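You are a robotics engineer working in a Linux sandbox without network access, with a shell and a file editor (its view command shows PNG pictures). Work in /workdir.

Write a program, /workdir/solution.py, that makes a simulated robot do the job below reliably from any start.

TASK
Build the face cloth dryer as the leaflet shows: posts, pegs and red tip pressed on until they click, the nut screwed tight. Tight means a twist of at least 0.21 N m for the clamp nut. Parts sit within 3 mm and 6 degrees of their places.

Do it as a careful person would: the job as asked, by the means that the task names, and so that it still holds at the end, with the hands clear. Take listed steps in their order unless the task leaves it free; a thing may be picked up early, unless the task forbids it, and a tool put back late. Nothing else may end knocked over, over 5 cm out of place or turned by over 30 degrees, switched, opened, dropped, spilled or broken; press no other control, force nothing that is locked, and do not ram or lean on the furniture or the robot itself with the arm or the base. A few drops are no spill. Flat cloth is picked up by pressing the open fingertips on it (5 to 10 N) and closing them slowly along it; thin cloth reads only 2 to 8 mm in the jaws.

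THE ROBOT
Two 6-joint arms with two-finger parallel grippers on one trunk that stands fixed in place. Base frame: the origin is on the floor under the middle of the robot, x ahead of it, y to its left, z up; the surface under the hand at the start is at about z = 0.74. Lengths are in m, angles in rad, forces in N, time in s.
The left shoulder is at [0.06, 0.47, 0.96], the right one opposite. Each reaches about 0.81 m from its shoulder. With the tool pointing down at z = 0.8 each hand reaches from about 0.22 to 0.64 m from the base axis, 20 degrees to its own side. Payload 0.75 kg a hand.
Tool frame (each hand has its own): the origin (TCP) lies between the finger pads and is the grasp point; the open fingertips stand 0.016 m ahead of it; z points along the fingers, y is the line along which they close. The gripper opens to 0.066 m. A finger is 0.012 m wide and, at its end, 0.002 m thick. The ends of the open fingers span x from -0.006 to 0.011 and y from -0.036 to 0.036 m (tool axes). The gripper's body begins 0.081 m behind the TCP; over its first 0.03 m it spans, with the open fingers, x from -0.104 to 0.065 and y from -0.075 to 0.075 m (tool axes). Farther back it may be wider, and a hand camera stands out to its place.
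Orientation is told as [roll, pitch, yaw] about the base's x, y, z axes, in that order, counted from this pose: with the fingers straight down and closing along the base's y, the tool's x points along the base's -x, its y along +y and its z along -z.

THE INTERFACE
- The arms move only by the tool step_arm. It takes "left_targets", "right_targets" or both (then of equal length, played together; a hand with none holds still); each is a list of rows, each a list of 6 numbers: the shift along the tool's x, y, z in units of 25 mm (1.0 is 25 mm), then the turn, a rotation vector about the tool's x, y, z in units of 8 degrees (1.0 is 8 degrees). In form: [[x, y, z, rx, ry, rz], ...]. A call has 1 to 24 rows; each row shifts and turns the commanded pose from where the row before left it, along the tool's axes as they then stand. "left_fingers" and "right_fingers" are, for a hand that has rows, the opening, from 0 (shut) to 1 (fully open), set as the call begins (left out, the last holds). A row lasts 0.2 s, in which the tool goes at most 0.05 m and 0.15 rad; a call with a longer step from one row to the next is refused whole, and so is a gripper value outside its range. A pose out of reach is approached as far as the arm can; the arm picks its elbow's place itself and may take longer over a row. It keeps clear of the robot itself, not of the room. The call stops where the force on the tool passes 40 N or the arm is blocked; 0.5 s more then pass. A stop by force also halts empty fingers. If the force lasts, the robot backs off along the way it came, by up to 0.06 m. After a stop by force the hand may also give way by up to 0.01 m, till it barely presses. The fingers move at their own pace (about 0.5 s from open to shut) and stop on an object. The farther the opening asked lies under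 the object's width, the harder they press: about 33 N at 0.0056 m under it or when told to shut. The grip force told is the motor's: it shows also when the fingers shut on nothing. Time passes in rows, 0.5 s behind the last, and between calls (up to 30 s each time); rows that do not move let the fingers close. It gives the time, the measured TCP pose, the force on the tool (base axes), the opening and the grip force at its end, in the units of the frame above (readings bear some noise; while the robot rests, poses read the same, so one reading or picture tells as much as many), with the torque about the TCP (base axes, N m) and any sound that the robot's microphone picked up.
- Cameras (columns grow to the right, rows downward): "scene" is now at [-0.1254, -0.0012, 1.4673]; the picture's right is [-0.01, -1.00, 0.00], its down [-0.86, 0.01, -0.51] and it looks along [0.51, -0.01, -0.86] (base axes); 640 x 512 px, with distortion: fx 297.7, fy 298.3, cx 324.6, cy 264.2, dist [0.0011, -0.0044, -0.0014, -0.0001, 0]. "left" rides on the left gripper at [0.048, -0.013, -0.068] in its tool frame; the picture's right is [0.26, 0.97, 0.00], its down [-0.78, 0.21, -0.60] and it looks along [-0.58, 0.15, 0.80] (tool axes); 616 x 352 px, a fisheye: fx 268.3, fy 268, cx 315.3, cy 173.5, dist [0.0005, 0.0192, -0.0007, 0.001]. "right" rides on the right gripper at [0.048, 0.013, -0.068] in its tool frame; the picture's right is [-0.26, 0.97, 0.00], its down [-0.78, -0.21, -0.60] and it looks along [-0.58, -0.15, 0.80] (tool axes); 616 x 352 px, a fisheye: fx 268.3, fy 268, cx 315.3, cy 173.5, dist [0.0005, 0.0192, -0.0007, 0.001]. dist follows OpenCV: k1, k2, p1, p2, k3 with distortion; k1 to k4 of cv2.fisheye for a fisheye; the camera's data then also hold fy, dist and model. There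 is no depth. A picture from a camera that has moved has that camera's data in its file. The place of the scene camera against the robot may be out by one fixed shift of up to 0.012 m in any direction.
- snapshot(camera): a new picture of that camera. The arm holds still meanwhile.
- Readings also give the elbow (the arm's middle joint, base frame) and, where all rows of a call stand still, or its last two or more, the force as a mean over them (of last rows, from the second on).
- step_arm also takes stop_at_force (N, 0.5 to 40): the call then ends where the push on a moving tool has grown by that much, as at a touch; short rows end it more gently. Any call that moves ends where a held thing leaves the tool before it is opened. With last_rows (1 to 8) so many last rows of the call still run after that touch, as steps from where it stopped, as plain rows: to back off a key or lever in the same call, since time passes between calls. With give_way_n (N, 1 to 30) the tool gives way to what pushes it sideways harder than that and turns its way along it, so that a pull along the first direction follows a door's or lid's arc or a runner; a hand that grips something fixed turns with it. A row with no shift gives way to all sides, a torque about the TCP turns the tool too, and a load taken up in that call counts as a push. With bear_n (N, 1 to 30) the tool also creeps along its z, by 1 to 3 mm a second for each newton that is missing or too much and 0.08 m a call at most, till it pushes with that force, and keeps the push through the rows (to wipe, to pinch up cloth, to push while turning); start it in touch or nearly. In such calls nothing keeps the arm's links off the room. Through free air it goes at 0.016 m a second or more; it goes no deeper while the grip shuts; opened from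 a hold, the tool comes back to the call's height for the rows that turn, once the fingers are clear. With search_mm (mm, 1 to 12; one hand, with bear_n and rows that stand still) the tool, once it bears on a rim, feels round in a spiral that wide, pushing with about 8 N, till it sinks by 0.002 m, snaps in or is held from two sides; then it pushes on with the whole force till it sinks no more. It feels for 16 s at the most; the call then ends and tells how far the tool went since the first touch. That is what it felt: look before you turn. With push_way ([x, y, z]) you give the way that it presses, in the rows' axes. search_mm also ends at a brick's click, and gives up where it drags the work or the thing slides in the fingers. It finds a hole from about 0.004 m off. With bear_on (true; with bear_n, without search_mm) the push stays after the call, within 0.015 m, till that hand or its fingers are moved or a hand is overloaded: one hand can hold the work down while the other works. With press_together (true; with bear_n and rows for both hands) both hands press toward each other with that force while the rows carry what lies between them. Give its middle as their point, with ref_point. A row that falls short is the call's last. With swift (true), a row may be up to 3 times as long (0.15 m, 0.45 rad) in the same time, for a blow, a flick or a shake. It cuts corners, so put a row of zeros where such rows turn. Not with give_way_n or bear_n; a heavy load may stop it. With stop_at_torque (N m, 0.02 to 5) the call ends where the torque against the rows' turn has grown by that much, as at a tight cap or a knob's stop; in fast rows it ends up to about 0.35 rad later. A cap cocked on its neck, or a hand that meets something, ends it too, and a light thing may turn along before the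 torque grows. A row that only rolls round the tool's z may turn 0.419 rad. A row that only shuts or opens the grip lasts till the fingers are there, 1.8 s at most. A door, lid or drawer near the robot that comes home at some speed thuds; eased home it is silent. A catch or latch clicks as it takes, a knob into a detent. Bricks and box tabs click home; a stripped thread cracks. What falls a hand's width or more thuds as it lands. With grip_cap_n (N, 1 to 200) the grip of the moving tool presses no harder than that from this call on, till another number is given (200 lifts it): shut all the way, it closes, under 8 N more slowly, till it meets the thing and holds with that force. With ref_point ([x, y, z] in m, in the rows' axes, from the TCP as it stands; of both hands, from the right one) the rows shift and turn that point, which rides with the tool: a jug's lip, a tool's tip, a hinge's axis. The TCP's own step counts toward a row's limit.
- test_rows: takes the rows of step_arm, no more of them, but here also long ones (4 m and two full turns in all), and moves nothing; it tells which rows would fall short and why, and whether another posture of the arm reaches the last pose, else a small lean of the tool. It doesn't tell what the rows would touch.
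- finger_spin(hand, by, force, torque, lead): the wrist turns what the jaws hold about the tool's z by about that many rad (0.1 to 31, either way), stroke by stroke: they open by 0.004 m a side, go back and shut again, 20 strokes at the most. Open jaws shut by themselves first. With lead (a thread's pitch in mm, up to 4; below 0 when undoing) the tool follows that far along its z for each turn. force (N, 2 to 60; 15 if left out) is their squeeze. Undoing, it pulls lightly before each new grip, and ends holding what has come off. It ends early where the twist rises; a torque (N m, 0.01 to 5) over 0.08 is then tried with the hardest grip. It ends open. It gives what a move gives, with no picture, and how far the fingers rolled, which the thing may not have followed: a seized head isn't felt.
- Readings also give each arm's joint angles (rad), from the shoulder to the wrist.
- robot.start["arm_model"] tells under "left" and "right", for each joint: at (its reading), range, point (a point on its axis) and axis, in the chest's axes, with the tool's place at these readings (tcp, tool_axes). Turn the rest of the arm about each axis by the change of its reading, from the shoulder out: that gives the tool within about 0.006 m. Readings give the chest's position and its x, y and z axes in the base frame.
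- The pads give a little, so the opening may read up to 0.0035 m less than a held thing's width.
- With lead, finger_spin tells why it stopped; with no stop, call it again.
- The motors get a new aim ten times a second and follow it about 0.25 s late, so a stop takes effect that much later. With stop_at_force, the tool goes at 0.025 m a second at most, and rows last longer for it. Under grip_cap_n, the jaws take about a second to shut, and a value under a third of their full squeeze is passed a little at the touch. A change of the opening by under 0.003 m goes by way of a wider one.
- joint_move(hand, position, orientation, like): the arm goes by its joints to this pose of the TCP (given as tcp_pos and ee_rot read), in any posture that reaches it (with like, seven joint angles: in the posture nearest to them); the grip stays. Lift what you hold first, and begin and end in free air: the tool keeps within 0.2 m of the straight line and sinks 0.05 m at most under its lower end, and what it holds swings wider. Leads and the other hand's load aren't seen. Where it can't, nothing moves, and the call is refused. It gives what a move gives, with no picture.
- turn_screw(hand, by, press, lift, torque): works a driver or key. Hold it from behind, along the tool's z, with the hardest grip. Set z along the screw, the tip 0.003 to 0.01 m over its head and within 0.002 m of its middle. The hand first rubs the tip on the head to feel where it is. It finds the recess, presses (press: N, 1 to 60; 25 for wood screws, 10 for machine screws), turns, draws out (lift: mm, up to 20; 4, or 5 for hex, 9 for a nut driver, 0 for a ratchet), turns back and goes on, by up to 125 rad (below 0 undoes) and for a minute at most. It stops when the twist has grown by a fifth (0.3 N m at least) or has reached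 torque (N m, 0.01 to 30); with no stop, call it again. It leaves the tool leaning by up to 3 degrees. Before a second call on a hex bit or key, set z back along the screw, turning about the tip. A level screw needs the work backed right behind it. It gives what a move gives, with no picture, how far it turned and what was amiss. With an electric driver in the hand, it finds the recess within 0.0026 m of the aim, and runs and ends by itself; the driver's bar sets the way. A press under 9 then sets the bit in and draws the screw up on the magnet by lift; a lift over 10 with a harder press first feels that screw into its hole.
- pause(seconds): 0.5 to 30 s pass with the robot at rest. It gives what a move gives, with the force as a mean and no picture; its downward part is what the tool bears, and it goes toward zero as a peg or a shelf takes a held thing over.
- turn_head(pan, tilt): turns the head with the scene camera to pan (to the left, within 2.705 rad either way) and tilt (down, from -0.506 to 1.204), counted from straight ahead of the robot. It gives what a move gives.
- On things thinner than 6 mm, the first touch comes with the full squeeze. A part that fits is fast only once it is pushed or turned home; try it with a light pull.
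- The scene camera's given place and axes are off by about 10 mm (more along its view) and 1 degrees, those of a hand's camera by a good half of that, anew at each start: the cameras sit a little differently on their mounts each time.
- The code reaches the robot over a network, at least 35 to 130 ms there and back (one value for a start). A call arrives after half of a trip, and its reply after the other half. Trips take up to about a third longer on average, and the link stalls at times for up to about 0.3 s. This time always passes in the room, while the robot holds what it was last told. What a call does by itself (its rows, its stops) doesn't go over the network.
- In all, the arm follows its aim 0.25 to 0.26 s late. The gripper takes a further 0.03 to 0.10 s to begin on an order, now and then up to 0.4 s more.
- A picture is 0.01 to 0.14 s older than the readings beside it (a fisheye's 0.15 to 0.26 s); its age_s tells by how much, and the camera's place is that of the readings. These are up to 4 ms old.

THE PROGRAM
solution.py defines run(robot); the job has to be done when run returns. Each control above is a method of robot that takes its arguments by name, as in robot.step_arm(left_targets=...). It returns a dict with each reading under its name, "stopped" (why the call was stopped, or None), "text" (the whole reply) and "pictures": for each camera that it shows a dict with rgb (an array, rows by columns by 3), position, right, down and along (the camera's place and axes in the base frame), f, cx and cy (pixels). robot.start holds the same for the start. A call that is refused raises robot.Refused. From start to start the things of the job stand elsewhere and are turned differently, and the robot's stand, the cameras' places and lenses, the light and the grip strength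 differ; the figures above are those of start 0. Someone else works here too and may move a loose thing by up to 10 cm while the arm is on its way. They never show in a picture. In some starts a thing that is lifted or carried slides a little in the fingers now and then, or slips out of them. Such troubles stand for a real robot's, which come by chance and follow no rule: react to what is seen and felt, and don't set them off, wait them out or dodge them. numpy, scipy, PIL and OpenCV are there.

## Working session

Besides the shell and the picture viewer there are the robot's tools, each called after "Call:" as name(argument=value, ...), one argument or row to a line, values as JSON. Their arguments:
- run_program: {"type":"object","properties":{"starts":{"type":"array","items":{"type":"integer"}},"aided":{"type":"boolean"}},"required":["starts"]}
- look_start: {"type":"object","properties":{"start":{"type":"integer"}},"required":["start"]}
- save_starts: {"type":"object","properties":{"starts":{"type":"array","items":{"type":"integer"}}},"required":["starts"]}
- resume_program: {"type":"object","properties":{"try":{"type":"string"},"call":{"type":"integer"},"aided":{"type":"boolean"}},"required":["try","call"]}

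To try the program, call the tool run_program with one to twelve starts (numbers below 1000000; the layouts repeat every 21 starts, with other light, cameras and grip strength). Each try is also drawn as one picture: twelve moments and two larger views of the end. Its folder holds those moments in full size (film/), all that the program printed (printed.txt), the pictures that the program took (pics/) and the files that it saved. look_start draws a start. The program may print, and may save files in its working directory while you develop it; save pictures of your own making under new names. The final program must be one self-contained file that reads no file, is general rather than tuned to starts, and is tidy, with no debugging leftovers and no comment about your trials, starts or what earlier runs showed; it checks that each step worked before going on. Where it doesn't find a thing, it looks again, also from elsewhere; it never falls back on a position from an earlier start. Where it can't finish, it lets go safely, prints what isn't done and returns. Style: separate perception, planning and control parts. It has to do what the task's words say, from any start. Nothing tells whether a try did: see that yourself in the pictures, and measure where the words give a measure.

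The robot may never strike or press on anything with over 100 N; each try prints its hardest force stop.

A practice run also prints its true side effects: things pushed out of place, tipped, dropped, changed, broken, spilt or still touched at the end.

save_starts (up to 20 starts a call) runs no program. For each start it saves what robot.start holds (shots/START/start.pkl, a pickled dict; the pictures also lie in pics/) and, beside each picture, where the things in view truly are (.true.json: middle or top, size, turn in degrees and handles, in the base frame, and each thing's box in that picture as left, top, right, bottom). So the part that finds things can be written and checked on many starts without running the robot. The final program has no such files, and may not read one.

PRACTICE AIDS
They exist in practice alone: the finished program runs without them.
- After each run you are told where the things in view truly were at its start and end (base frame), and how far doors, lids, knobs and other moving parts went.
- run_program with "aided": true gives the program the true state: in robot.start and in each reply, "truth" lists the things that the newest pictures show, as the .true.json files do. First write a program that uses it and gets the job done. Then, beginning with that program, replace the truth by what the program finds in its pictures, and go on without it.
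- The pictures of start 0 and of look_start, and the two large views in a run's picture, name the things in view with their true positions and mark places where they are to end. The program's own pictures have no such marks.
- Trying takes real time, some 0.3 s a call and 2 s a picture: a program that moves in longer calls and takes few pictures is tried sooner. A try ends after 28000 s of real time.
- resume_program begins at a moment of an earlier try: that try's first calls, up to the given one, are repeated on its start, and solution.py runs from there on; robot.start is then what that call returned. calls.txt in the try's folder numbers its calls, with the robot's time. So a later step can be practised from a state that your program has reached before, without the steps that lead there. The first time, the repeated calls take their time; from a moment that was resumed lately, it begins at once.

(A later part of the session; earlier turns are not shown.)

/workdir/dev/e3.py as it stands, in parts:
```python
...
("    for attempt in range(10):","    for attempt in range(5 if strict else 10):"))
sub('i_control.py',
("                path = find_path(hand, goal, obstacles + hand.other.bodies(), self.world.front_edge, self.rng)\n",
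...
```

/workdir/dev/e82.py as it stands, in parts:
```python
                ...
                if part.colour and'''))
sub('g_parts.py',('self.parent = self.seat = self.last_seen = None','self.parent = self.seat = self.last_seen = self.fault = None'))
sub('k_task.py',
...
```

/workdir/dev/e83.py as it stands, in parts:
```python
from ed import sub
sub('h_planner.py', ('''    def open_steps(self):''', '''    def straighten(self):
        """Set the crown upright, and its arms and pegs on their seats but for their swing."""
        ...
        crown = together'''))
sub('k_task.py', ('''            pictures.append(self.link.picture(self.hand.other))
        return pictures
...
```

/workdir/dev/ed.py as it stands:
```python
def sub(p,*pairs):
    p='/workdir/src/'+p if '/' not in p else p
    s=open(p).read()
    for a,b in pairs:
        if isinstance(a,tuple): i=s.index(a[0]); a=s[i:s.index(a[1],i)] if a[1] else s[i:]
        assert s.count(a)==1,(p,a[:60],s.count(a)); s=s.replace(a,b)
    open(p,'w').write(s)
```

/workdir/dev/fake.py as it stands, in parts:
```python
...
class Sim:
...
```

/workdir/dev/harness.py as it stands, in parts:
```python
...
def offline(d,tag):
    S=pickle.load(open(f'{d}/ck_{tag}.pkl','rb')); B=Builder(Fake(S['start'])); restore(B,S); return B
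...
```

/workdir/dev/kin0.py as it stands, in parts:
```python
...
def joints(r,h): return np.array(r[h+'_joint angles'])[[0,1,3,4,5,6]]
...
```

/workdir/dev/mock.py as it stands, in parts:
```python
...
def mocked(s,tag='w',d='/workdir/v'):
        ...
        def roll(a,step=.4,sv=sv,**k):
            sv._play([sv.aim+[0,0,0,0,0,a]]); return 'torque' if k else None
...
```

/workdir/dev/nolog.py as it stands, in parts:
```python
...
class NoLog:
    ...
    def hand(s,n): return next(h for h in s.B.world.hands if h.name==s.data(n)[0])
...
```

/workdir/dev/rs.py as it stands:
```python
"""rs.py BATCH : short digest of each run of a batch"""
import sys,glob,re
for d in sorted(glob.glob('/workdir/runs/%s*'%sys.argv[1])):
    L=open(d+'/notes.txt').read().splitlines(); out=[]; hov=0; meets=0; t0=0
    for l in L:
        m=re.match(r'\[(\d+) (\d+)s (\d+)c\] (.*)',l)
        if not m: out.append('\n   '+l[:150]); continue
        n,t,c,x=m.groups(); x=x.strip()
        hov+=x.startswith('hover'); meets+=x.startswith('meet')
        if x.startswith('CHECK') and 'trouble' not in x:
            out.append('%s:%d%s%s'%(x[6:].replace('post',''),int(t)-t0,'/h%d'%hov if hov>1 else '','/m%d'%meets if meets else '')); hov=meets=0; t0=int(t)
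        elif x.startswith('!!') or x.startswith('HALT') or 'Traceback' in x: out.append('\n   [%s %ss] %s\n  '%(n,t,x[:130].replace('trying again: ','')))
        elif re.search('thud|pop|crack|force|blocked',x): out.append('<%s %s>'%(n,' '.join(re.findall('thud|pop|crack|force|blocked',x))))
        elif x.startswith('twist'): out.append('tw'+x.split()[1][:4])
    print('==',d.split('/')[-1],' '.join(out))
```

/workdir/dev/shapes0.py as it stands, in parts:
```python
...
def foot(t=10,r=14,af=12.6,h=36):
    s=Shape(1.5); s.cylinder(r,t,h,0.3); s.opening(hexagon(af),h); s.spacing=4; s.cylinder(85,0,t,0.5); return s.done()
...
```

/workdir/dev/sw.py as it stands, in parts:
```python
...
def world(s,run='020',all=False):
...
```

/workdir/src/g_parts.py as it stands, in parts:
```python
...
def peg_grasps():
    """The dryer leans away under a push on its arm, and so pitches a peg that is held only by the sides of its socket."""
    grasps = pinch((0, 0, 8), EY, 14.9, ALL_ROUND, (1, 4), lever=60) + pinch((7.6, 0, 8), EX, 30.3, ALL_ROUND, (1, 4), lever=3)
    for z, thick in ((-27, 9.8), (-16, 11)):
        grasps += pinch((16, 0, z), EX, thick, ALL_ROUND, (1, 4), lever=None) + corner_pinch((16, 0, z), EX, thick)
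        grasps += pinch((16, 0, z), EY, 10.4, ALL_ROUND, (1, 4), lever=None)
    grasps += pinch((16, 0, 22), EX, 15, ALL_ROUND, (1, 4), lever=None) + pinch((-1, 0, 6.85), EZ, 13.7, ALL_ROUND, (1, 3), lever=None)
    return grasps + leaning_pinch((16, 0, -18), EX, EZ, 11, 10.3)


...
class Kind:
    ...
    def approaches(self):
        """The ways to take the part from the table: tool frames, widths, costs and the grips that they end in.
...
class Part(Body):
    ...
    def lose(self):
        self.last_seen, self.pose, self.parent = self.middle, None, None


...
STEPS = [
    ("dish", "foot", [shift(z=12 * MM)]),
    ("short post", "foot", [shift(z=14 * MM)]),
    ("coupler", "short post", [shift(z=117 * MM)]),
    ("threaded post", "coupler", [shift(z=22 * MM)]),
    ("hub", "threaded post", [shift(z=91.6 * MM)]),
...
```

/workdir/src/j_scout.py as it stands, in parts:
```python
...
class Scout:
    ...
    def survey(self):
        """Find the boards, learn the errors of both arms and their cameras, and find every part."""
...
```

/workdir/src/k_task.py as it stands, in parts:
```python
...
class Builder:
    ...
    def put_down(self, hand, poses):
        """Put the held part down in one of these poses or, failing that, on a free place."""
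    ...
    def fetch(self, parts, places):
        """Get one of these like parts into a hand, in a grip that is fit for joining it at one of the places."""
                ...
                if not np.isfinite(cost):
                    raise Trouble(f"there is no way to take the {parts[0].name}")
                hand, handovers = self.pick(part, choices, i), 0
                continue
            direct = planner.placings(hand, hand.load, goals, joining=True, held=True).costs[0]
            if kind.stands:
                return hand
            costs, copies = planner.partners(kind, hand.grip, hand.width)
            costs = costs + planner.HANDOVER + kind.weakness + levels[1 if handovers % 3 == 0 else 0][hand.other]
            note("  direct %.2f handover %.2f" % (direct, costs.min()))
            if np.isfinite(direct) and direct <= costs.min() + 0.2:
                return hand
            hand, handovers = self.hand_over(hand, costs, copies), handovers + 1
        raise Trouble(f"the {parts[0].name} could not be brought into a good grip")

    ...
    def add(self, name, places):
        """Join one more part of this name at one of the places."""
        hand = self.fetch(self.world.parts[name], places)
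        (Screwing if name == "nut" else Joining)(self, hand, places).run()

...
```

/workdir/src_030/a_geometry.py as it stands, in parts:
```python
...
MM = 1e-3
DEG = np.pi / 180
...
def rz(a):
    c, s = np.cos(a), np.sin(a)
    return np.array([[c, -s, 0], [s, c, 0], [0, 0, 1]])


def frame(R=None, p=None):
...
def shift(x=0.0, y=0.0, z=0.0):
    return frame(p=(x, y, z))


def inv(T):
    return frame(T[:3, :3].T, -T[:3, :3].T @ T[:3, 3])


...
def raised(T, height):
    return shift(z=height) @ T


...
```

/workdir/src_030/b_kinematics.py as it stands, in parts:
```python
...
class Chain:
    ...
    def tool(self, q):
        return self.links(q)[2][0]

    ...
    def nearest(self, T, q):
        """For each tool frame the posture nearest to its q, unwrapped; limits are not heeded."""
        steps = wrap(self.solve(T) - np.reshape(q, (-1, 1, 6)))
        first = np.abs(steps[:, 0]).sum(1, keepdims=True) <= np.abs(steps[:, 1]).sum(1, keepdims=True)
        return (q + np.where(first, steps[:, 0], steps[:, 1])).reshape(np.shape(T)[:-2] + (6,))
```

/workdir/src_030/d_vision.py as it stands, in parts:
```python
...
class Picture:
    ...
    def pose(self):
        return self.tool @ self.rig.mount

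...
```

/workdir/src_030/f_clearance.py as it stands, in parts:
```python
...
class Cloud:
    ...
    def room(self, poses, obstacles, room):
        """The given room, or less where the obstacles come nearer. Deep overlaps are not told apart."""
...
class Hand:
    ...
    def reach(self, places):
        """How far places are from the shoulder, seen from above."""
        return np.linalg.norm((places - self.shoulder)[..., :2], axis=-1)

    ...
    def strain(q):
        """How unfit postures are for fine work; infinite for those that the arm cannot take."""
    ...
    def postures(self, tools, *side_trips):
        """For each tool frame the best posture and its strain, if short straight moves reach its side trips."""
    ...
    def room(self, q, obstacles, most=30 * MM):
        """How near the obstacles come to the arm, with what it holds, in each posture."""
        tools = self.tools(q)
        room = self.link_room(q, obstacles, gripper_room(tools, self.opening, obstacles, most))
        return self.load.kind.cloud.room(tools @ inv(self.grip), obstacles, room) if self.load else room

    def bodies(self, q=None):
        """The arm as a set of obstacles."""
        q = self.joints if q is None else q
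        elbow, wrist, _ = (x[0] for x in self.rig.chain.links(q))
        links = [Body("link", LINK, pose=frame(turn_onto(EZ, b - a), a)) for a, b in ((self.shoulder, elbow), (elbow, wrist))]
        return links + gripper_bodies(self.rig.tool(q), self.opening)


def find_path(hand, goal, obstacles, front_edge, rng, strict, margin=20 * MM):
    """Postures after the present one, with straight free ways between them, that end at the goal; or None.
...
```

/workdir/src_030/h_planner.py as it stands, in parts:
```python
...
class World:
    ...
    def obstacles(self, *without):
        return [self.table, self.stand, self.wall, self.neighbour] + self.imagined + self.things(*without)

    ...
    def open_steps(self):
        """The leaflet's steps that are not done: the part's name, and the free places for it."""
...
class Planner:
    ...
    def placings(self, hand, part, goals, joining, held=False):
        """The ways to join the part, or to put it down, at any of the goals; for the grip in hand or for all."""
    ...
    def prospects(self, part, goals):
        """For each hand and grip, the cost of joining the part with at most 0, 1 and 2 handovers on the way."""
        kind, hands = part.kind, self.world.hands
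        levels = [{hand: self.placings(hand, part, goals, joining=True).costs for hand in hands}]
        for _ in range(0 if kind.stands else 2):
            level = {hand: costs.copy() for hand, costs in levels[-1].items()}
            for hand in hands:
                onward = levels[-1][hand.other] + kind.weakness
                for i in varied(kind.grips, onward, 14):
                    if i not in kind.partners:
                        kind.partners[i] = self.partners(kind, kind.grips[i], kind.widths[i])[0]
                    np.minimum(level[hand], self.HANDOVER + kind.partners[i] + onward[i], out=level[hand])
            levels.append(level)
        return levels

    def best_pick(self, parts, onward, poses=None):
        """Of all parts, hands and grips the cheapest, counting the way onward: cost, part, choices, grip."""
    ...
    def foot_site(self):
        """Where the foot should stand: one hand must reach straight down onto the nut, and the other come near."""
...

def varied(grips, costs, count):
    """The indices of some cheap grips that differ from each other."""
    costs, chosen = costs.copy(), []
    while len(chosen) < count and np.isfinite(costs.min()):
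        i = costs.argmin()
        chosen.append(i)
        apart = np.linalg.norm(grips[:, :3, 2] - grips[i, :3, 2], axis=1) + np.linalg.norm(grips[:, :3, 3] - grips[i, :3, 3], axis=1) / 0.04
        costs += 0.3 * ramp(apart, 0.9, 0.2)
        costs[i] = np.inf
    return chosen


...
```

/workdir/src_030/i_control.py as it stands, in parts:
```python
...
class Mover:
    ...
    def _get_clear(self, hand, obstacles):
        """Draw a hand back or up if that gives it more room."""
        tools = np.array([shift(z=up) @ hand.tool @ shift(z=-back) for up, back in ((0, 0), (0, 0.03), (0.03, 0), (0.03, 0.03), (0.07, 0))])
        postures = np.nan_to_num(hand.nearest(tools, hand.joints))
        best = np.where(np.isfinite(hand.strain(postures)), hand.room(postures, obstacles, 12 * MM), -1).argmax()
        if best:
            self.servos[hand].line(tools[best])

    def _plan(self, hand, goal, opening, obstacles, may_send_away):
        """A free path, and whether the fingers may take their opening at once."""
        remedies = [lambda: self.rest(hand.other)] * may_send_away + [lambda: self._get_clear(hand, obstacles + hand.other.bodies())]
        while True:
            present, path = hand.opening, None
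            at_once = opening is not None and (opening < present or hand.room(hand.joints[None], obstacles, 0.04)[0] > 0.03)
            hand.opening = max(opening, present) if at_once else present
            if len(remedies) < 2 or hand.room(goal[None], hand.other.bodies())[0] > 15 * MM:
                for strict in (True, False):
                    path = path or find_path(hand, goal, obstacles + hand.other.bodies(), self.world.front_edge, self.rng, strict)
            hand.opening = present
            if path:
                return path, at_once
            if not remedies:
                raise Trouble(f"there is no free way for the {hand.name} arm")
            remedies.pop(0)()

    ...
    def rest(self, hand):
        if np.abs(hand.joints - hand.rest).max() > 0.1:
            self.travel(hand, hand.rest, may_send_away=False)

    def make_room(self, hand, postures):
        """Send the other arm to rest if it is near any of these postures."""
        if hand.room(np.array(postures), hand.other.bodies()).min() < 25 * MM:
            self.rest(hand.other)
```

```bash
cd /workdir/dev; tail -32 ../v/mock_12.txt | cut -c1-200; cat ../src/f_clearance.py
```

```text
[294s 45c]   look coupler 0.90 [0. 0. 0. 0. 0. 0.]
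[298s 45c]   grip coupler right miss [-0. -0. -0.] width 26.8/26.8
[307s 45c]   fits [0.9 0.9] [0.9 0.9]
[307s 45c]   moved [0. 0. 0. 0. 0. 0.]
[307s 45c]   joint [0.9 0.9] [0. 0. 0. 0. 0. 0.] astray [ 0.  0. 36.  0.  0. -0.]
[308s 45c]   fits [0.9 0.9] [0.9 0.9]
[308s 45c]   moved [0. 0. 0. 0. 0. 0.]
[308s 45c]   joint [0.9 0.9] [0. 0. 0. 0. 0. 0.] astray [ 0.  0. 23.  0.  0.  0.]
[309s 45c]   hover   [ 0.1 -0.  19.7  0.3 -0.1  0. ] [0. 0.]
[310s 45c]   touch   [-0.  -0.1 14.2  0.6 -0.3 -0.2]
[317s 45c]   fits [0.9 0.9] [0.9 0.9] [0.9 0.9]
[317s 45c]   moved [ 0.  0. -0.  0.  0.  0.]
[317s 45c]   joint [0.9 0.9] [0. 0. 0. 0. 0. 0.] astray [ 0.  0. -0.  0. -0. -0.]
[324s 45c]  pick threaded post 1.15 left [[0.58, 0.29], [0.58, 0.29], [0.58, 0.29]]
[329s 45c]   look threaded post 0.90 [0. 0. 0. 0. 0. 0.]
[333s 45c]   grip threaded post left miss [ 0. -0.  0.] width 19.0/19.0
[335s 45c]   direct 0.98 handover 1.27
[345s 46c]   fits [0.9 0.9] [0.9 0.9]
[345s 46c]   moved [0. 0. 0. 0. 0. 0.]
[345s 46c]   joint [0.9 0.9] [0. 0. 0. 0. 0. 0.] astray [-0. -0. 36. -0.  0. -0.]
[347s 46c]   fits [0.9 0.9] [0.9 0.9]
[347s 46c]   moved [0. 0. 0. 0. 0. 0.]
[347s 46c]   joint [0.9 0.9] [0. 0. 0. 0. 0. 0.] astray [ 0. -0. 23. -0.  0. -0.]
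[347s 46c]   hover   [-0.  -0.2 19.7 -0.3  0.   0. ] [0. 0.]
[349s 46c]   touch   [ 0.1 -0.1 14.1 -0.6  0.1 -0. ]
[358s 46c]  pick hub 0.19 right [[0.76, 0.03]]
[362s 64c] !! trying again: there is no free way for the right arm
[362s 64c]  pick hub 0.19 right [[0.76, 0.03]]
[362s 82c] !! trying again: there is no free way for the right arm
[362s 83c]  pick hub 0.19 right [[0.76, 0.03]]
[362s 101c] !! trying again: there is no free way for the right arm
[365s 101c] !! not done: hub (1 to go), arm (6 to go), cover (1 to go), nut (1 to go), red tip (1 to go), peg (6 to go)


# ======================================================================
# Planning: reach and clearance
# ======================================================================

class Cloud:
    """Balls that cover the skin of a rigid thing, in small groups for a quick first test."""

    def __init__(self, points, radii):
        groups = [np.arange(len(points))]
        while len(groups[0]) > 16:
            groups = [half for group in groups for half in
                      np.array_split(group[np.argsort(points[group, np.ptp(points[group], axis=0).argmax()])], 2)]
        index = np.array([np.resize(group, len(groups[0])) for group in groups])
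        self.points, self.radii = points[index], np.broadcast_to(radii, len(points))[index]
        self.centres = self.points.mean(1)
        self.bounds = (np.linalg.norm(self.points - self.centres[:, None], axis=2) + self.radii).max(1)

    def room(self, poses, obstacles, room):
        """The given room, or less where the obstacles come nearer. Deep overlaps are not told apart."""
        room = np.array(np.broadcast_to(room, len(poses)), float)
        if not len(poses):
            return room
        turns, places = poses[:, :3, :3].transpose(0, 2, 1), poses[:, None, :3, 3]
        centres = self.centres @ turns + places
        low, high = centres.min((0, 1)), centres.max((0, 1))
        for body in obstacles:
            shape, middle = body.shape, body.middle
            if np.maximum(low - middle, middle - high).max() > shape.radius + self.bounds.max() + room.max():
                continue
            back, live = inv(body.pose), np.flatnonzero(room > -4 * MM)
            local = apply(back, centres[live])
            gap = np.maximum(shape.low - local, local - shape.high).max(2) - self.bounds
            i, group = np.nonzero(gap < room[live, None])
            near = shape.distance(local[i, group]) - self.bounds[group] < room[live[i]]
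            i, group = live[i[near]], group[near]
            for part in range(0, len(i), 2000):
                k, g = i[part:part + 2000], group[part:part + 2000]
                points = apply(back, self.points[g] @ turns[k] + places[k]).reshape(-1, 3)
                np.minimum.at(room, k, (shape.distance(points).reshape(len(k), -1) - self.radii[g]).min(1))
        return room


def finger_cloud():
    fine, coarse = np.vstack(FINGER.skins(2.5 * MM)), np.vstack(FINGER.skins(7 * MM))
    points = np.vstack([fine[fine[:, 2] > -8 * MM], coarse[coarse[:, 2] <= -8 * MM]])
    return Cloud(points, 3 * MM * ramp(points[:, 2], 0, -50 * MM))


FINGER_CLOUD = finger_cloud()
PALM_CLOUD = Cloud(np.vstack(PALM.skins(16 * MM)), 8 * MM)
LINK_BALL = Cloud(np.zeros((1, 3)), 55 * MM)
FINGERTIP = np.array([3.3, 0, 16.6]) * MM
WIDE_OPEN = 66 * MM


def gripper_room(tools, openings, obstacles, most=10 * MM):
    """How near the obstacles come to a gripper at each of these tool frames."""
    aside = np.tile(np.eye(4), (len(tools), 1, 1))
    room = PALM_CLOUD.room(tools, obstacles, most)
    for side in (1, -1):
        aside[:, 1, 1], aside[:, 1, 3] = side, side * np.asarray(openings) / 2
        room = FINGER_CLOUD.room(tools @ aside, obstacles, room)
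    return room


def gripper_bodies(tool, opening):
    return [Body("palm", PALM, pose=tool)] + [Body("finger", FINGER, pose=tool @ side) for side in finger_frames(opening)]


class Hand:
    """One arm as the planner knows it. Its joint angles are always those that would be read."""

    SWEEP = np.array([0.55, 0.55, 0.42, 0.18, 0.22, 0.1])

    def __init__(self, name, rig):
        self.name, self.rig = name, rig
        self.shoulder = rig.chain.shoulder
        self.rest = np.array([0.0, -0.75, 1.9, 0.0, 1.3, 0.0])
        self.joints = self.opening = self.load = self.grip = self.width = self.other = None

    @property
    def tool(self):
        return self.rig.tool(self.joints)

    def reach(self, places):
        """How far places are from the shoulder, seen from above."""
        return np.linalg.norm((places - self.shoulder)[..., :2], axis=-1)

    def tools(self, q):
        return shift(*self.rig.errors[6:9]) @ self.rig.chain.links(q + self.rig.errors[:6])[2]

    def nearest(self, tools, q):
        errors = self.rig.errors
        return self.rig.chain.nearest(shift(*-errors[6:9]) @ tools, q + errors[:6]) - errors[:6]

    def toward(self, tool, q):
        """The posture near q for a frame; if that is out of reach, one that gives up the frame's turn before its place."""
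        exact, weights = self.nearest(tool, q), np.repeat([1, 0.03], 3)
        if np.isfinite(exact).all() and (exact > Chain.LOW).all() and (exact < Chain.HIGH).all() and exact[2] > 0.3:
            return exact
        low, high = np.minimum(q, Chain.LOW + [0.03, 0.03, 0.3, 0.03, 0.03, 0.03]), np.maximum(q, Chain.HIGH - 0.03)
        return least_squares(lambda x: np.r_[weights * offset(tool, self.rig.tool(x)), 0.005 * (x - q)], q, bounds=(low - 1e-6, high + 1e-6)).x

    @staticmethod
    def strain(q):
        """How unfit postures are for fine work; infinite for those that the arm cannot take."""
        slack = np.minimum(q - Chain.LOW, Chain.HIGH - q).min(-1)
        bend, wrist = q[..., 2] - 0.2, np.abs(q[..., 4])
        motor_in = wrist - 1.65 - 0.55 * ramp(np.cos(q[..., 5]) * np.sign(q[..., 4]), -0.8, 0.1)
        cost = 0.5 * ramp(slack, 0.3, 0.05) + 0.8 * ramp(bend, 0.75, 0.2) ** 2 + 0.4 * ramp(wrist, 0.35, 0.05)
        cost = cost + 0.1 * np.abs(q[..., 3]) + 0.02 * np.abs(q[..., 5])
        return np.where((slack > 0.04) & (bend > 0.2) & (motor_in < 0), cost, np.inf)

    def postures(self, tools, *side_trips):
        """For each tool frame the best posture and its strain, if short straight moves reach its side trips."""
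        errors = self.rig.errors
        both = wrap(self.rig.chain.solve(shift(*-errors[6:9]) @ tools) - errors[:6])
        costs = self.strain(both)
        for trip in side_trips:
            i, k = np.nonzero(np.isfinite(costs))
            there = self.nearest(trip[i], both[i, k])
            costs[i, k] += np.where(np.abs(there - both[i, k]).max(1) < 0.9, 0.2 * self.strain(there), np.inf)
        return both[np.arange(len(both)), costs.argmin(1)], costs.min(1)

    def link_room(self, q, obstacles, room):
        elbow, wrist, _ = self.rig.chain.links(q)
        balls = [(self.shoulder + 2 * elbow) / 3] + [elbow + share * (wrist - elbow) for share in np.linspace(0, 1, 7)]
        poses = np.tile(np.eye(4), (len(balls) * len(elbow), 1, 1))
        poses[:, :3, 3] = np.vstack(balls)
        return LINK_BALL.room(poses, obstacles, np.tile(np.broadcast_to(room, len(elbow)), len(balls))).reshape(len(balls), -1).min(0)

    def room(self, q, obstacles, most=30 * MM):
        """How near the obstacles come to the arm, with what it holds, in each posture."""
        tools = self.tools(q)
        room = self.link_room(q, obstacles, gripper_room(tools, self.opening, obstacles, most))
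        return self.load.kind.cloud.room(tools @ inv(self.grip), obstacles, room) if self.load else room

    def bodies(self, q=None):
        """The arm as a set of obstacles."""
        q = self.joints if q is None else q
        elbow, wrist, _ = (x[0] for x in self.rig.chain.links(q))
        links = [Body("link", LINK, pose=frame(turn_onto(EZ, b - a), a)) for a, b in ((self.shoulder, elbow), (elbow, wrist))]
        return links + gripper_bodies(self.rig.tool(q), self.opening)


def find_path(hand, goal, obstacles, front_edge, rng, strict, margin=20 * MM):
    """Postures after the present one, with straight free ways between them, that end at the goal; or None.

    The margin is less near an end that has less room. A strict path gains it soon, and keeps a load well over the table.
    """
    ends = np.array([hand.joints, goal])
    room_at_ends, gain = hand.room(ends, obstacles), 0.12 if strict else 0.035
    least_x = min(front_edge + 0.04, hand.tools(ends)[:, 0, 3].min() - 5 * MM) - 0.06 * (not strict) if hand.load else 0.15
    leeway = 0.02 if np.isfinite(hand.strain(ends)).all() else 0.1

    def free(q):
        away = np.linalg.norm((q[:, None] - ends) * hand.SWEEP, axis=2)
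        needed = np.minimum(margin, (room_at_ends - 1.5 * MM + gain * away).min(1))
        ok = (np.isfinite(hand.strain(q)) | (away.min(1) < leeway)) & (hand.tools(q)[:, 0, 3] > least_x)
        ok[ok] = hand.room(q[ok], obstacles, margin + MM) > needed[ok]
        return ok

    def way_free(a, b):
        steps = int(np.abs(b - a) @ hand.SWEEP / (14 * MM)) + 2
        return free(np.linspace(a, b, steps)[2::5]).all() and free(np.linspace(a, b, steps)).all()

    if way_free(*ends):
        return [goal]
    lifts = [hand.nearest(shift(z=up) @ hand.tools(ends) @ shift(z=-back), ends)
             for up in (0, 0.04, 0.09, 0.16) for back in (0, 0.04, 0.09) if up or back]
    lifts += [ends + [0, -a, a * b, 0, a * c, 0] for a in (0.2, 0.45) for b, c in ((0, 1), (0.7, 0))]
    nodes, known = np.vstack([ends] + [q[free(q)] for q in (np.nan_to_num(np.vstack(lifts), nan=9.0),)]), {}
    for attempt in range(5 if strict else 10):
        share = rng.random((min(40 + 20 * attempt, 140), 1))
        extra = ends[0] + share * (ends[1] - ends[0]) - [0, 0.25, 0, 0, 0, 0]
        extra = extra + rng.normal(size=extra.shape) * [0.2, 0.25, 0.25, 0.3, 0.4, 0.4] * (1 + 0.4 * (attempt % 5))
        nodes = np.vstack([nodes, extra[free(extra)]])
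        steps = np.abs(nodes[:, None] - nodes)
        lengths = (steps * [1.7, 1.7, 1.3, 1, 1, 1]).max(2) + 0.5 * steps @ hand.SWEEP + 0.35
        for _ in range(60):
            for (a, b), ok in known.items():
                lengths[a, b] = lengths[b, a] = lengths[a, b] * ok
            before = dijkstra(lengths, indices=0, return_predecessors=True)[1]
            route = [1]
            while before[route[0]] >= 0:
                route.insert(0, before[route[0]])
            if route[0] != 0:
                break
            for a, b in zip(route, route[1:]):
                if (a, b) not in known:
                    known[a, b] = way_free(nodes[a], nodes[b])
                if not known[a, b]:
                    break
            else:
                return list(nodes[route[1:]])
    return None
```

```bash
cd /workdir/dev; cat > t109.py <<'EOF'
from harness import *
B=offline('/workdir/v','t12'); W=B.world; L,R=W.hands
print(L.joints,R.joints,R.opening,R.tool[:3,3],L.tool[:3,3], W.foot.pose[:3,3], W.front_edge)
hub=W.parts['hub'][0]; print('hub',hub.middle)
ob=W.obstacles()+L.bodies()
print('room',R.room(R.joints[None],ob),R.strain(R.joints),[(b.name,round(R.room(R.joints[None],[b])[0]*1000,1)) for b in ob if R.room(R.joints[None],[b])[0]<.03])
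lv=B.planner.prospects(hub,[W.parts['threaded post'][0].pose@STEPS[4][2][0]])
c,part,ch,i=B.planner.best_pick([hub],lv[-1]); print(c,ch.postures[i])
hover=ch.poses[i]@hub.kind.approaches[0][i]@shift(z=-.055); q=R.nearest(hover,ch.postures[i]); print(q,R.strain(q),hover[:3,3])
print([(b.name,round(R.room(q[None],[b])[0]*1000,1)) for b in ob if R.room(q[None],[b])[0]<.03])
for name,g in (('rest',R.rest),('hover',q)):
  for strict in (True,False):
    t=time.time(); print(name,strict,find_path(R,g,ob,W.front_edge,B.rng,strict),time.time()-t)
EOF
python t109.py
```

```text
[ 0.   -0.75  1.9   0.    1.3   0.  ] [ 0.   -0.75  1.9   0.    1.3   0.  ] 0.066 [ 0.296 -0.477  1.185] [0.309 0.472 1.194] [ 0.437 -0.149  0.74 ] 0.35496804858962927
hub [0.446 0.029 0.758]
room [0.03] 0.0 []
0.193232943304415 [ 0.89   0.88   1.214  0.187  0.507 -0.342]
[ 0.882  0.706  1.374  0.192  0.521 -0.352] 0.026245412725377053 [0.431 0.001 0.83 ]
[('threaded post', np.float64(18.7))]
rest True [array([ 0.  , -0.75,  1.9 ,  0.  ,  1.3 ,  0.  ])] 0.004047393798828125
rest False [array([ 0.  , -0.75,  1.9 ,  0.  ,  1.3 ,  0.  ])] 0.0038824081420898438
hover True [array([ 0.865,  0.347,  1.16 ,  0.132,  1.093, -0.273]), array([ 0.882,  0.706,  1.374,  0.192,  0.521, -0.352])] 0.1678769588470459
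hover False [array([ 0.865,  0.347,  1.16 ,  0.132,  1.093, -0.273]), array([ 0.882,  0.706,  1.374,  0.192,  0.521, -0.352])] 0.2707056999206543
```

```bash
cd /workdir/dev; cat > e84.py <<'EOF'
from ed import sub
sub('i_control.py', (('''        remedies = [lambda: self.rest(hand.other)] * may_send_away''','''            hand.opening = present
            if path'''), '''        if may_send_away:
            self.make_room(hand, [goal], 15 * MM)
        remedies = [lambda: self.rest(hand.other)] * may_send_away
        remedies += [lambda: self._get_clear(hand, obstacles + hand.other.bodies())] + [lambda: self.rest(hand)] * (goal is not hand.rest)
        while True:
            present, path = hand.opening, None
            at_once = opening is not None and (opening < present or hand.room(hand.joints[None], obstacles, 0.04)[0] > 0.03)
            hand.opening = max(opening, present) if at_once else present
            for strict in (True, False):
                path = path or find_path(hand, goal, obstacles + hand.other.bodies(), self.world.front_edge, self.rng, strict)
'''),
('''    def make_room(self, hand, postures):''','''    def make_room(self, hand, postures, margin=25 * MM):'''),
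('''hand.other.bodies()).min() < 25 * MM:''','''hand.other.bodies()).min() < margin:'''))
EOF
python e84.py; cat > t110.py <<'EOF'
"""which peg seats allow the wide grip, per world"""
from harness import *
for s in sys.argv[1:]:
    B=offline('/workdir/v','w'+s); W=B.world; site=B.planner.foot_site(); peg=W.parts['peg'][0]; k=peg.kind
    for ps in W.parts.values():
        for p in ps:
            if p is not W.foot: p.pose=None
    print(s,site)
    for yaw in (0,15,30,45):
        W.foot.pose=frame(rz(yaw*DEG),site)
        for name,under,seats in STEPS[:-1]:
            for p,se in zip(W.parts[name],seats): p.parent=W.parts[under][0]; p.seat=se; p.pose=p.parent.pose@se
        out=[]
        for a in W.parts['arm']:
            g=a.pose@STEPS[-1][2][0]; c=[B.planner.placings(h,peg,[g],joining=True).costs for h in W.hands]
            out.append('%4d: %s'%(np.arctan2(g[1,0],g[0,0])/DEG,' '.join('%.1f'%x[k.widths>.025].min() for x in c)))
        print('  ',' | '.join(out))
EOF
python t110.py 10 3 7
```

```text
10 [ 0.448 -0.175  0.74 ]
      0: inf 0.7 |   59: 0.7 inf |  119: inf 0.3 |  180: 0.8 0.3 | -120: inf 0.3 |  -59: inf 0.3
     14: inf inf |   74: 0.8 0.7 |  135: inf 0.3 | -165: 1.0 0.3 | -105: inf 0.3 |  -45: inf 0.3
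     29: inf inf |   89: 0.9 0.5 |  149: 1.0 0.2 | -150: inf 0.3 |  -90: inf 0.2 |  -29: inf 0.4
     45: 1.0 inf |  105: inf 0.4 |  165: 0.8 0.2 | -135: inf 0.3 |  -75: inf 0.2 |  -14: inf 0.5
3 [ 0.351 -0.095  0.74 ]
      0: 1.2 0.4 |   59: 0.4 inf |  119: 0.5 0.3 |  180: 0.4 0.2 | -120: inf 0.3 |  -59: inf 0.2
     14: 0.7 0.6 |   74: 0.4 inf |  135: 0.4 0.3 | -165: 0.4 0.3 | -105: inf 0.3 |  -45: inf 0.2
     29: 0.5 inf |   89: 0.4 0.7 |  149: 0.4 0.2 | -150: 0.5 0.3 |  -90: inf 0.3 |  -29: inf 0.3
     45: 0.4 inf |  105: 0.4 0.4 |  165: 0.4 0.2 | -135: 0.8 0.3 |  -75: inf 0.2 |  -14: inf 0.3
7 [ 0.399 -0.137  0.74 ]
      0: inf 0.6 |   59: 0.6 inf |  119: inf 0.3 |  180: 0.6 0.2 | -120: inf 0.3 |  -59: inf 0.2
     14: inf 0.8 |   74: 0.6 0.8 |  135: 0.8 0.3 | -165: 0.5 0.3 | -105: inf 0.3 |  -45: inf 0.3
     29: 1.2 inf |   89: 0.6 0.5 |  149: 0.6 0.2 | -150: 1.1 0.3 |  -90: inf 0.2 |  -29: inf 0.3
     45: 0.5 inf |  105: 0.8 0.4 |  165: 0.6 0.2 | -135: inf 0.3 |  -75: inf 0.2 |  -14: inf 0.4
```

```bash
cd /workdir/dev; cat > e85.py <<'EOF'
from ed import sub
sub('h_planner.py', ('''

def varied(grips''', '''
    def crown_pose(self):
        """The threaded post, which is round, turned so that the crown on it leaves no peg's place hard to reach."""
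        world, seats = self.world, {name: seats[0] for name, _, seats in STEPS}
        poses = [world.parts["threaded post"][0].pose @ frame(rz(turn)) for turn in np.arange(0, 360, 10) * DEG]
        costs = [min(self.placings(hand, world.parts["peg"][0], [pose @ seats["hub"] @ seats["arm"] @ seats["peg"]], True).costs.min()
                     for hand in world.hands) for pose in poses]
        worst = np.minimum(costs, 5).reshape(6, -1).max(0)
        return poses[np.argmin(2 * worst + np.roll(worst, 1) + np.roll(worst, -1))]


def varied(grips'''))
sub('k_task.py', ('''        hand = self.fetch(self.world.parts[name], places)
''', '''        if name == "hub":
            places[0][0].pose = self.planner.crown_pose()
        hand = self.fetch(self.world.parts[name], places)
'''))
EOF
python e85.py; (python mock.py 10 > /workdir/v/m1.txt 2>&1 &) ; python mock.py 12; sleep 15; cat ../v/m1.txt; grep "pick peg\|pick hub" ../v/mock_10.txt ../v/mock_12.txt | cut -c1-150; grep -B1 "pick hub" ../v/mock_10.txt | cut -c1-60
```

```text
12 1241s 101c open [] meets 13 looks 30 hits [] ['the dryer is built']
../v/mock_10.txt:[384s 52c]  pick hub inf None [[inf, 0.02]]
../v/mock_10.txt:[403s 53c]  pick hub 0.43 right [[inf, 0.02]]
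../v/mock_10.txt:[952s 99c]  pick peg 1.15 right [[0.78, 0.24], [0.78, 0.24], [0.78, 0.24]]
../v/mock_10.txt:[990s 101c]  pick peg 1.23 right [[0.95, 0.24], [0.95, 0.24], [0.95, 0.24]]
../v/mock_10.txt:[1028s 103c]  pick peg 1.62 right [[0.95, 0.24], [0.95, 0.24], [0.95, 0.24]]
../v/mock_10.txt:[1067s 105c]  pick peg 2.18 right [[0.95, 0.24], [0.95, 0.24], [0.95, 0.24]]
../v/mock_10.txt:[1140s 107c]  pick peg 2.87 right [[0.95, 0.62], [0.95, 0.62], [0.95, 0.62]]
../v/mock_10.txt:[1220s 113c]  pick peg 4.59 right [[0.95, 2.08], [0.95, 2.02], [0.95, 2.02]]
../v/mock_12.txt:[358s 52c]  pick hub 0.18 right [[0.56, 0.03]]
../v/mock_12.txt:[878s 89c]  pick peg 0.99 right [[0.65, 0.23], [0.65, 0.23], [0.65, 0.23]]
../v/mock_12.txt:[915s 91c]  pick peg 1.15 right [[0.65, 0.23], [0.65, 0.23], [0.65, 0.23]]
../v/mock_12.txt:[953s 92c]  pick peg 1.92 right [[0.65, 0.23], [0.65, 0.23], [0.65, 0.23]]
../v/mock_12.txt:[1015s 95c]  pick peg 2.38 right [[1.19, 0.23], [1.15, 0.23], [1.15, 0.23]]
../v/mock_12.txt:[1092s 97c]  pick peg 3.71 right [[1.19, 0.57], [1.19, 0.57], [1.19, 0.57]]
../v/mock_12.txt:[1163s 99c]  pick peg inf None [[1.19, 2.11], [1.19, 2.11], [1.19, 2.11]]
../v/mock_12.txt:[1163s 100c]  pick peg 4.36 right [[1.19, 2.11], [1.19, 2.11], [1.19, 2.11]]
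[374s 51c]   touch   [ 0.2 -0.1 14.  -0.1  0.2 -0.2]
[384s 52c]  pick hub inf None [[inf, 0.02]]
--
[392s 52c]   grip hub left miss [0. 0. 0.] width 28.0/28.0
[403s 53c]  pick hub 0.43 right [[inf, 0.02]]
```

```bash
cd /workdir/dev; cat ../v/m1.txt; grep "peg\|direct\|DRAG" ../v/mock_10.txt | tail -12 | cut -c1-150;  grep "peg\|direct\|DRAG" ../v/mock_12.txt | tail -22 | cut -c1-150
```

```text
[1150s 107c]   grip peg right miss [0. 0. 0.] width 13.7/13.7
[1151s 107c]   direct inf handover 2.72
[1164s 107c]   meet peg 0.90 [0. 0. 0. 0. 0. 0.]
[1168s 107c]   grip peg left miss [ 0.  0. -0.] width 9.8/9.8
[1171s 107c]   direct inf handover 1.80
[1184s 108c]   meet peg 0.90 [0. 0. 0. 0. 0. 0.]
[1188s 108c]   grip peg right miss [0. 0. 0.] width 30.3/30.3
[1191s 108c]   direct 0.87 handover inf
[1220s 113c]  pick peg 4.59 right [[0.95, 2.08], [0.95, 2.02], [0.95, 2.02]]
[1229s 113c]   look peg 0.90 [0. 0. 0. 0. 0. 0.]
[1233s 113c]   grip peg right miss [0. 0. 0.] width 11.0/11.0
[1234s 113c]   direct inf handover 2.02
[1092s 97c]  pick peg 3.71 right [[1.19, 0.57], [1.19, 0.57], [1.19, 0.57]]
[1098s 97c]   look peg 0.90 [0. 0. 0. 0. 0. 0.]
[1102s 97c]   grip peg right miss [-0.  0.  0.] width 15.0/15.0
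[1103s 97c]   direct inf handover 2.65
[1116s 98c]   meet peg 0.90 [0. 0. 0. 0. 0. 0.]
[1120s 98c]   grip peg left miss [ 0.  0. -0.] width 9.8/9.8
[1123s 98c]   direct inf handover 1.73
[1133s 98c]   meet peg 0.90 [0. 0. 0. 0. 0. 0.]
[1138s 98c]   grip peg right miss [-0. -0. -0.] width 30.3/30.3
[1140s 98c]   direct 0.80 handover inf
[1163s 99c]  pick peg inf None [[1.19, 2.11], [1.19, 2.11], [1.19, 2.11]]
[1163s 100c] DRAG peg [ 0.719 -0.578  0.745] [-0.087  0.023  0.   ]
[1163s 100c]  pick peg 4.36 right [[1.19, 2.11], [1.19, 2.11], [1.19, 2.11]]
[1169s 100c]   look peg 0.90 [0. 0. 0. 0. 0. 0.]
[1173s 100c]   grip peg right miss [ 0. -0. -0.] width 13.7/13.7
[1175s 100c]   direct inf handover 3.95
[1189s 100c]   meet peg 0.90 [0. 0. 0. 0. 0. 0.]
[1193s 100c]   grip peg left miss [0. 0. 0.] width 9.8/9.8
[1196s 100c]   direct inf handover 3.03
[1204s 100c]   meet peg 0.90 [0. 0. 0. 0. 0. 0.]
[1209s 100c]   grip peg right miss [-0.  0.  0.] width 14.9/14.9
[1211s 100c]   direct 2.10 handover inf
```

```bash
cd /workdir/dev; cat ../v/m1.txt; tail -12 ../v/mock_10.txt | cut -c1-150; ps aux | grep mock | head -3
```

```text
10 1289s 129c open [] meets 12 looks 31 hits [] ['the dryer is built']
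[1250s 129c]   meet peg 0.90 [0. 0. 0. 0. 0. 0.]
[1255s 129c]   grip peg left miss [-0. -0.  0.] width 30.3/30.3
[1257s 129c]   direct 1.09 handover inf
[1270s 129c]   fits [0.9 0.9] [0.9 0.9]
[1270s 129c]   moved [0. 0. 0. 0. 0. 0.]
[1270s 129c]   joint [0.9 0.9] [0. 0. 0. 0. 0. 0.] astray [ 0.  -0.  30.9  0.   0.   0. ]
[1272s 129c]   fits [0.9 0.9] [0.9 0.9]
[1272s 129c]   moved [0. 0. 0. 0. 0. 0.]
[1272s 129c]   joint [0.9 0.9] [0. 0. 0. 0. 0. 0.] astray [-0.  -0.  17.9 -0.   0.   0. ]
[1272s 129c]   hover   [-0.1  0.1 14.4 -0.   0.  -0. ] [0. 0.]
[1274s 129c]   touch   [-0.2  0.1  8.9 -0.1  0.  -0.1]
[1289s 129c] !! the dryer is built
agent     5988  0.0  0.0   4320  2656 ?        S    18:31   0:00 grep mock
```

```bash
cd /workdir/dev; cat > e86.py <<'EOF'
from ed import sub
sub('h_planner.py', ('with at most 0, 1 and 2 handovers on the way','with at most 0, 1, 2 and 3 handovers on the way'),('range(0 if kind.stands else 2)','range(0 if kind.stands else 3)'))
sub('k_task.py', ('levels[1 if handovers % 3 == 0 else 0][hand.other]','levels[max(2 - handovers % 4, 0)][hand.other]'))
sub('g_parts.py', ('lever=60)','lever=90)'))
EOF
python e86.py; cat > t111.py <<'EOF'
"""put-down fallback for parts held in joining grips"""
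from mock import *
for s in sys.argv[1:]:
  for name,sel in (('peg',lambda k:k.widths>.025),('peg',lambda k:np.abs(k.widths-.0149)<2e-4),('arm',lambda k:k.widths<.009),('arm',lambda k:k.widths>.009)):
    B=mocked(s); W=B.world; core.note=lambda *a:None; site=B.planner.foot_site(); W.foot.pose=shift(*site); part=W.parts[name][0]; k=part.kind
    names=[n for n,_,_ in STEPS]
    for nm,under,seats in STEPS[:names.index(name)]:
        for p,se in zip(W.parts[nm],seats): p.parent=W.parts[under][0]; p.seat=se; p.pose=p.parent.pose@se
    par,seat=W.open_steps()[0][1][2]; h=W.hands[1]; ch=B.planner.placings(h,part,[par.pose@seat],joining=True); i=np.where(sel(k),ch.costs,np.inf).argmin()
    h.other.joints=h.other.rest; B.servos[h.other].aim=h.other.rest
    h.load,h.grip,h.width=part,k.grips[i],k.widths[i]; h.opening=h.width; h.joints=h.nearest(raised(ch.poses[i],.04)@h.grip,ch.postures[i]); B.servos[h].aim=h.joints; part.pose=h.tool@inv(h.grip); B.target=part
    t=time.time(); lose=part.lose; info=[]
    def lost(): info.append((part.middle,part.pose[2,:3])); lose()
    part.lose=lost
    try: B.put_down(h,[]); print(s,name,'w%.0f'%(h.width/MM),'%.1f'%ch.costs[i],'ok',info or part.middle,B.worst,'%.0fs'%(time.time()-t))
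    except Trouble as e: print(s,name,'w%.0f'%(h.width/MM),'%.1f'%ch.costs[i],e,'%.0fs'%(time.time()-t))
EOF
(python mock.py 12 > /workdir/v/m1.txt 2>&1 &) ; python t111.py 10 3 7; sleep 30; cat ../v/m1.txt
```

```text
10 peg w30 0.3 ok [(array([ 0.484, -0.494,  0.771]), array([-0.27 ,  0.845,  0.461]))] [] 1s
10 peg w15 3.1 ok [(array([ 0.484, -0.494,  0.776]), array([-0.689, -0.533,  0.491]))] [] 2s
10 arm w9 0.4 ok [ 0.484 -0.546  0.758] [] 1s
10 arm w10 1.4 ok [ 0.472 -0.558  0.745] [] 0s
3 peg w30 0.3 ok [(array([ 0.469, -0.376,  0.768]), array([0.071, 0.875, 0.478]))] [] 1s
3 peg w15 3.1 ok [(array([ 0.469, -0.376,  0.769]), array([-0.964, -0.02 ,  0.266]))] [] 1s
3 arm w9 0.4 ok [ 0.469 -0.404  0.767] [] 1s
3 arm w10 1.5 ok [ 0.469 -0.392  0.753] [] 0s
7 peg w30 0.3 ok [(array([ 0.483, -0.456,  0.77 ]), array([-0.27 ,  0.845,  0.461]))] [] 1s
7 peg w15 3.1 ok [(array([ 0.483, -0.456,  0.775]), array([-0.519, -0.654,  0.55 ]))] [] 1s
7 arm w9 0.4 ok [ 0.471 -0.557  0.758] [] 1s
7 arm w10 1.5 ok [ 0.471 -0.557  0.745] [] 0s
```

```bash
cd /workdir/dev; cat ../v/m1.txt; python rs.py 029 | cut -c1-260; python rs.py 027 | cut -c1-260
```

```text
== 029_start10 survey:90 foot:356 dish1:62 short1:50 coupler1:51 threaded1:44 hub1:79 arm1:50 arm2:45 arm3:104/m2 arm4:93/m2 arm5:91/m2 arm6:96/m2 cover1:67 tw0.02 tw0.40 nut1:204 
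   [941 1505s] !! the red tip cannot be joined as it lies in the fingers
   redtip1:64 peg1:52 peg2:84/m1 peg3:58 peg4:91/m2 peg5:101/m2 peg6:94/m2 
   [1249 2034s] !! the dryer is built
  
== 029_start12 survey:91 
   [156 311s] !! the cover is not where it was seen
   foot:574 
   [351 687s] !! the dish slipped out of the left hand
   dish1:104 
   [499 898s] !! the short post does not go in
   short1:231/h16 coupler1:49 threaded1:43 hub1:125/h7 arm1:59 arm2:50 
   [831 1342s] !! the fingers missed the arm
   
   [843 1365s] !! there is no free way for the right arm
   
   [879 1457s] !! the fingers missed the arm
   <884 thud> 
   [893 1485s] !! the arm is not where it was seen
   
   [1009 1687s] !! the arm and the hub are not seen as expected
   arm3:366/m4 arm4:62 
   [1072 1814s] !! the arm is not where it was seen
   arm5:215 
   [1153 1969s] !! no arm is to be found
   
   [1189 2043s] !! no arm is to be found
   
   [1219 2104s] !! no arm is to be found
   
   [1250 2167s] !! no arm is to be found
   
   [1285 2234s] !! no arm is to be found
   
   [1285 2234s] !! not done: arm (1 to go), cover (1 to go), nut (1 to go), red tip (1 to go), peg (6 to go)
  
== 029_start13 survey:93 
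   [84 204s] !! the fingers missed the arm
   
   [88 217s] !! the arm is not where it was seen
   <128 blocked> <136 blocked> foot:220 dish1:57 short1:48 coupler1:41 threaded1:39 hub1:48 
   [356 616s] !! the hands cannot meet to pass the arm
   arm1:137/m4 arm2:67 arm3:45 arm4:73/m1 arm5:81/m1 arm6:79/m1 cover1:53 
   [797 1266s] !! the nut slipped out of the left hand
   tw0.02 tw0.34 nut1:212 redtip1:49 peg1:61 peg2:77/m1 peg3:46 peg4:63/m1 <1044 pop thud> <1045 thud> peg5:81/m1 peg6:79/m1 
   [1093 1757s] !! the dryer is built
  
== 029_start14 survey:94 
   [81 176s] !! the nut is not where it was seen
   <129 blocked> foot:211 dish1:56 short1:41 coupler1:49 threaded1:39 hub1:55 arm1:55 arm2:70/m1 arm3:73/m1 arm4:73/m1 arm5:74/m1 arm6:94/m2 cover1:53 
   [788 1245s] !! the nut slipped out of the left hand
   tw0.04 tw0.35 nut1:233 redtip1:46 
   [845 1324s] !! the peg is not where it was seen
   peg1:118/m1 
   [938 1508s] !! a view is left out: there is no free way for the right arm
   
   [958 1574s] !! the peg and the arm are not seen as expected
   
   [962 1580s] !! the peg is not on its seat
   
   [1042 1747s] !! the peg and the arm are not seen as expected
   
   [1046 1757s] !! a view is left out: there is no free way for the right arm
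   
   [1049 1792s] !! the peg and the arm are not seen as expected
   
   [1071 1846s] !! a view is left out: there is no free way for the right arm
   
   [1071 1846s] !! a view is left out: there is no free way for the right arm
   
   [1071 1846s] !! a view is left out: there is no free way for the right arm
   <1083 thud thud> <1084 thud> peg2:458/h2/m3 peg3:66/m1 peg4:74/m1 
   [1220 2111s] !! the peg and the arm are not seen as expected
   peg5:106/m2 
   [1241 2138s] !! no peg is to be found
   
   [1275 2210s] !! no peg is to be found
   
   [1310 2276s] !! the peg is not where it was seen
   
   [1352 2365s] !! no peg is to be found
   
   [1381 2425s] !! no peg is to be found
   
   [1381 2425s] !! not done: peg (1 to go)
  
== 027_start0 survey:90 foot:352 dish1:46 short1:47 coupler1:46 threaded1:44 hub1:55 arm1:95/h4 arm2:61 arm3:51 arm4:154/h2/m4 arm5:103/h2/m2 
   [745 1227s] !! the right arm cannot reach there
   
   [746 1232s] !! there is no free way for the right arm
   
   [746 1232s] !! there is no free way for the right arm
   
   [746 1232s] !! there is no place for the arm
   
   [746 1232s] !! there is no free way for the right arm
   
   [746 1232s] !! the right arm stays where it is: there is no place for the arm
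   
   [746 1232s] !! not done: arm (1 to go), cover (1 to go), nut (1 to go), red tip (1 to go), peg (6 to go)
  
== 027_start1 survey:84 <76 blocked> foot:105 dish1:49 short1:45 coupler1:45 threaded1:38 hub1:51 arm1:56 arm2:51 
   [409 662s] !! the arm does not go in
   arm3:216/h10/m2 arm4:160/h8/m1 arm5:82/m1 
   [626 982s] !! there is no way to take the arm
   
   [631 997s] !! there is no way to take the arm
   
   [632 997s] !! there is no way to take the arm
   
   [633 997s] !! there is no way to take the arm
   
   [634 997s] !! there is no way to take the arm
   
   [634 997s] !! not done: arm (1 to go), cover (1 to go), nut (1 to go), red tip (1 to go), peg (6 to go)
  
== 027_start3 survey:91 foot:148 
   [139 257s] !! the dish slipped out of the left hand
   dish1:113 short1:43 coupler1:50 threaded1:46 hub1:46 arm1:61 arm2:60 
   [428 701s] !! the hands cannot meet to pass the arm
   <449 thud> 
   [449 736s] !! the arm slipped out of the right hand
   arm3:246/m3 
   [604 1022s] !! the arm and the hub are not seen as expected
   
   [615 1038s] !! the arm and the hub are not seen as expected
   
   [692 1140s] !! the arm does not go in
   
   [692 1140s] !! there is no place for the arm
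   arm4:293/h12/m2 arm5:103/m2 arm6:88/h2/m2 cover1:52 tw0.03 tw0.34 nut1:188 redtip1:52 peg1:71/m1 peg2:52 peg3:54 peg4:92/m2 peg5:177/m1 peg6:91/m2 
   [1374 2225s] !! the dryer is built
  
== 027_start7 survey:85 foot:218 dish1:53 short1:46 coupler1:47 threaded1:38 hub1:66 arm1:53 arm2:55 arm3:50 arm4:91/m2 
   [530 852s] !! the hands cannot meet to pass the arm
   arm5:122/m4 arm6:90/m2 
   [657 1038s] !! there is no free way for the right arm
   cover1:72 tw0.02 tw0.39 nut1:180 redtip1:43 peg1:79/m1 peg2:47 peg3:72/m1 peg4:82/m2 peg5:79/m2 peg6:92/m2 
   [1151 1769s] !! the dryer is built
  
```

```bash
cd /workdir/dev; cat > t112.py <<'EOF'
from fake import *
import resource
os.chdir('/tmp'); R=Sim(glob.glob('/workdir/runs/024_start2*')[0]); print(resource.getrusage(0).ru_maxrss/1e3); B=Builder(R); core.note=lambda *a:None; core.extra=lambda r:None
B.scout._search=lambda *a:None; B.scout.survey(); print(resource.getrusage(0).ru_maxrss/1e3)
EOF
python t112.py; cat ../v/m1.txt; df -h /workdir | tail -1; du -sh ../runs; cat ../v/dev_solution.py
```

```text
132.568
542.304
12 1252s 100c open [] meets 14 looks 30 hits [] ['the dryer is built']
/dev/vda        252G  6.4G   75G   8% /
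4.9G	../runs
import sys; sys.path.insert(0,'/workdir/dev')
from harness import *
def run(robot):
    Builder.PATIENCE=5
    stages(robot, limit=2900)
```

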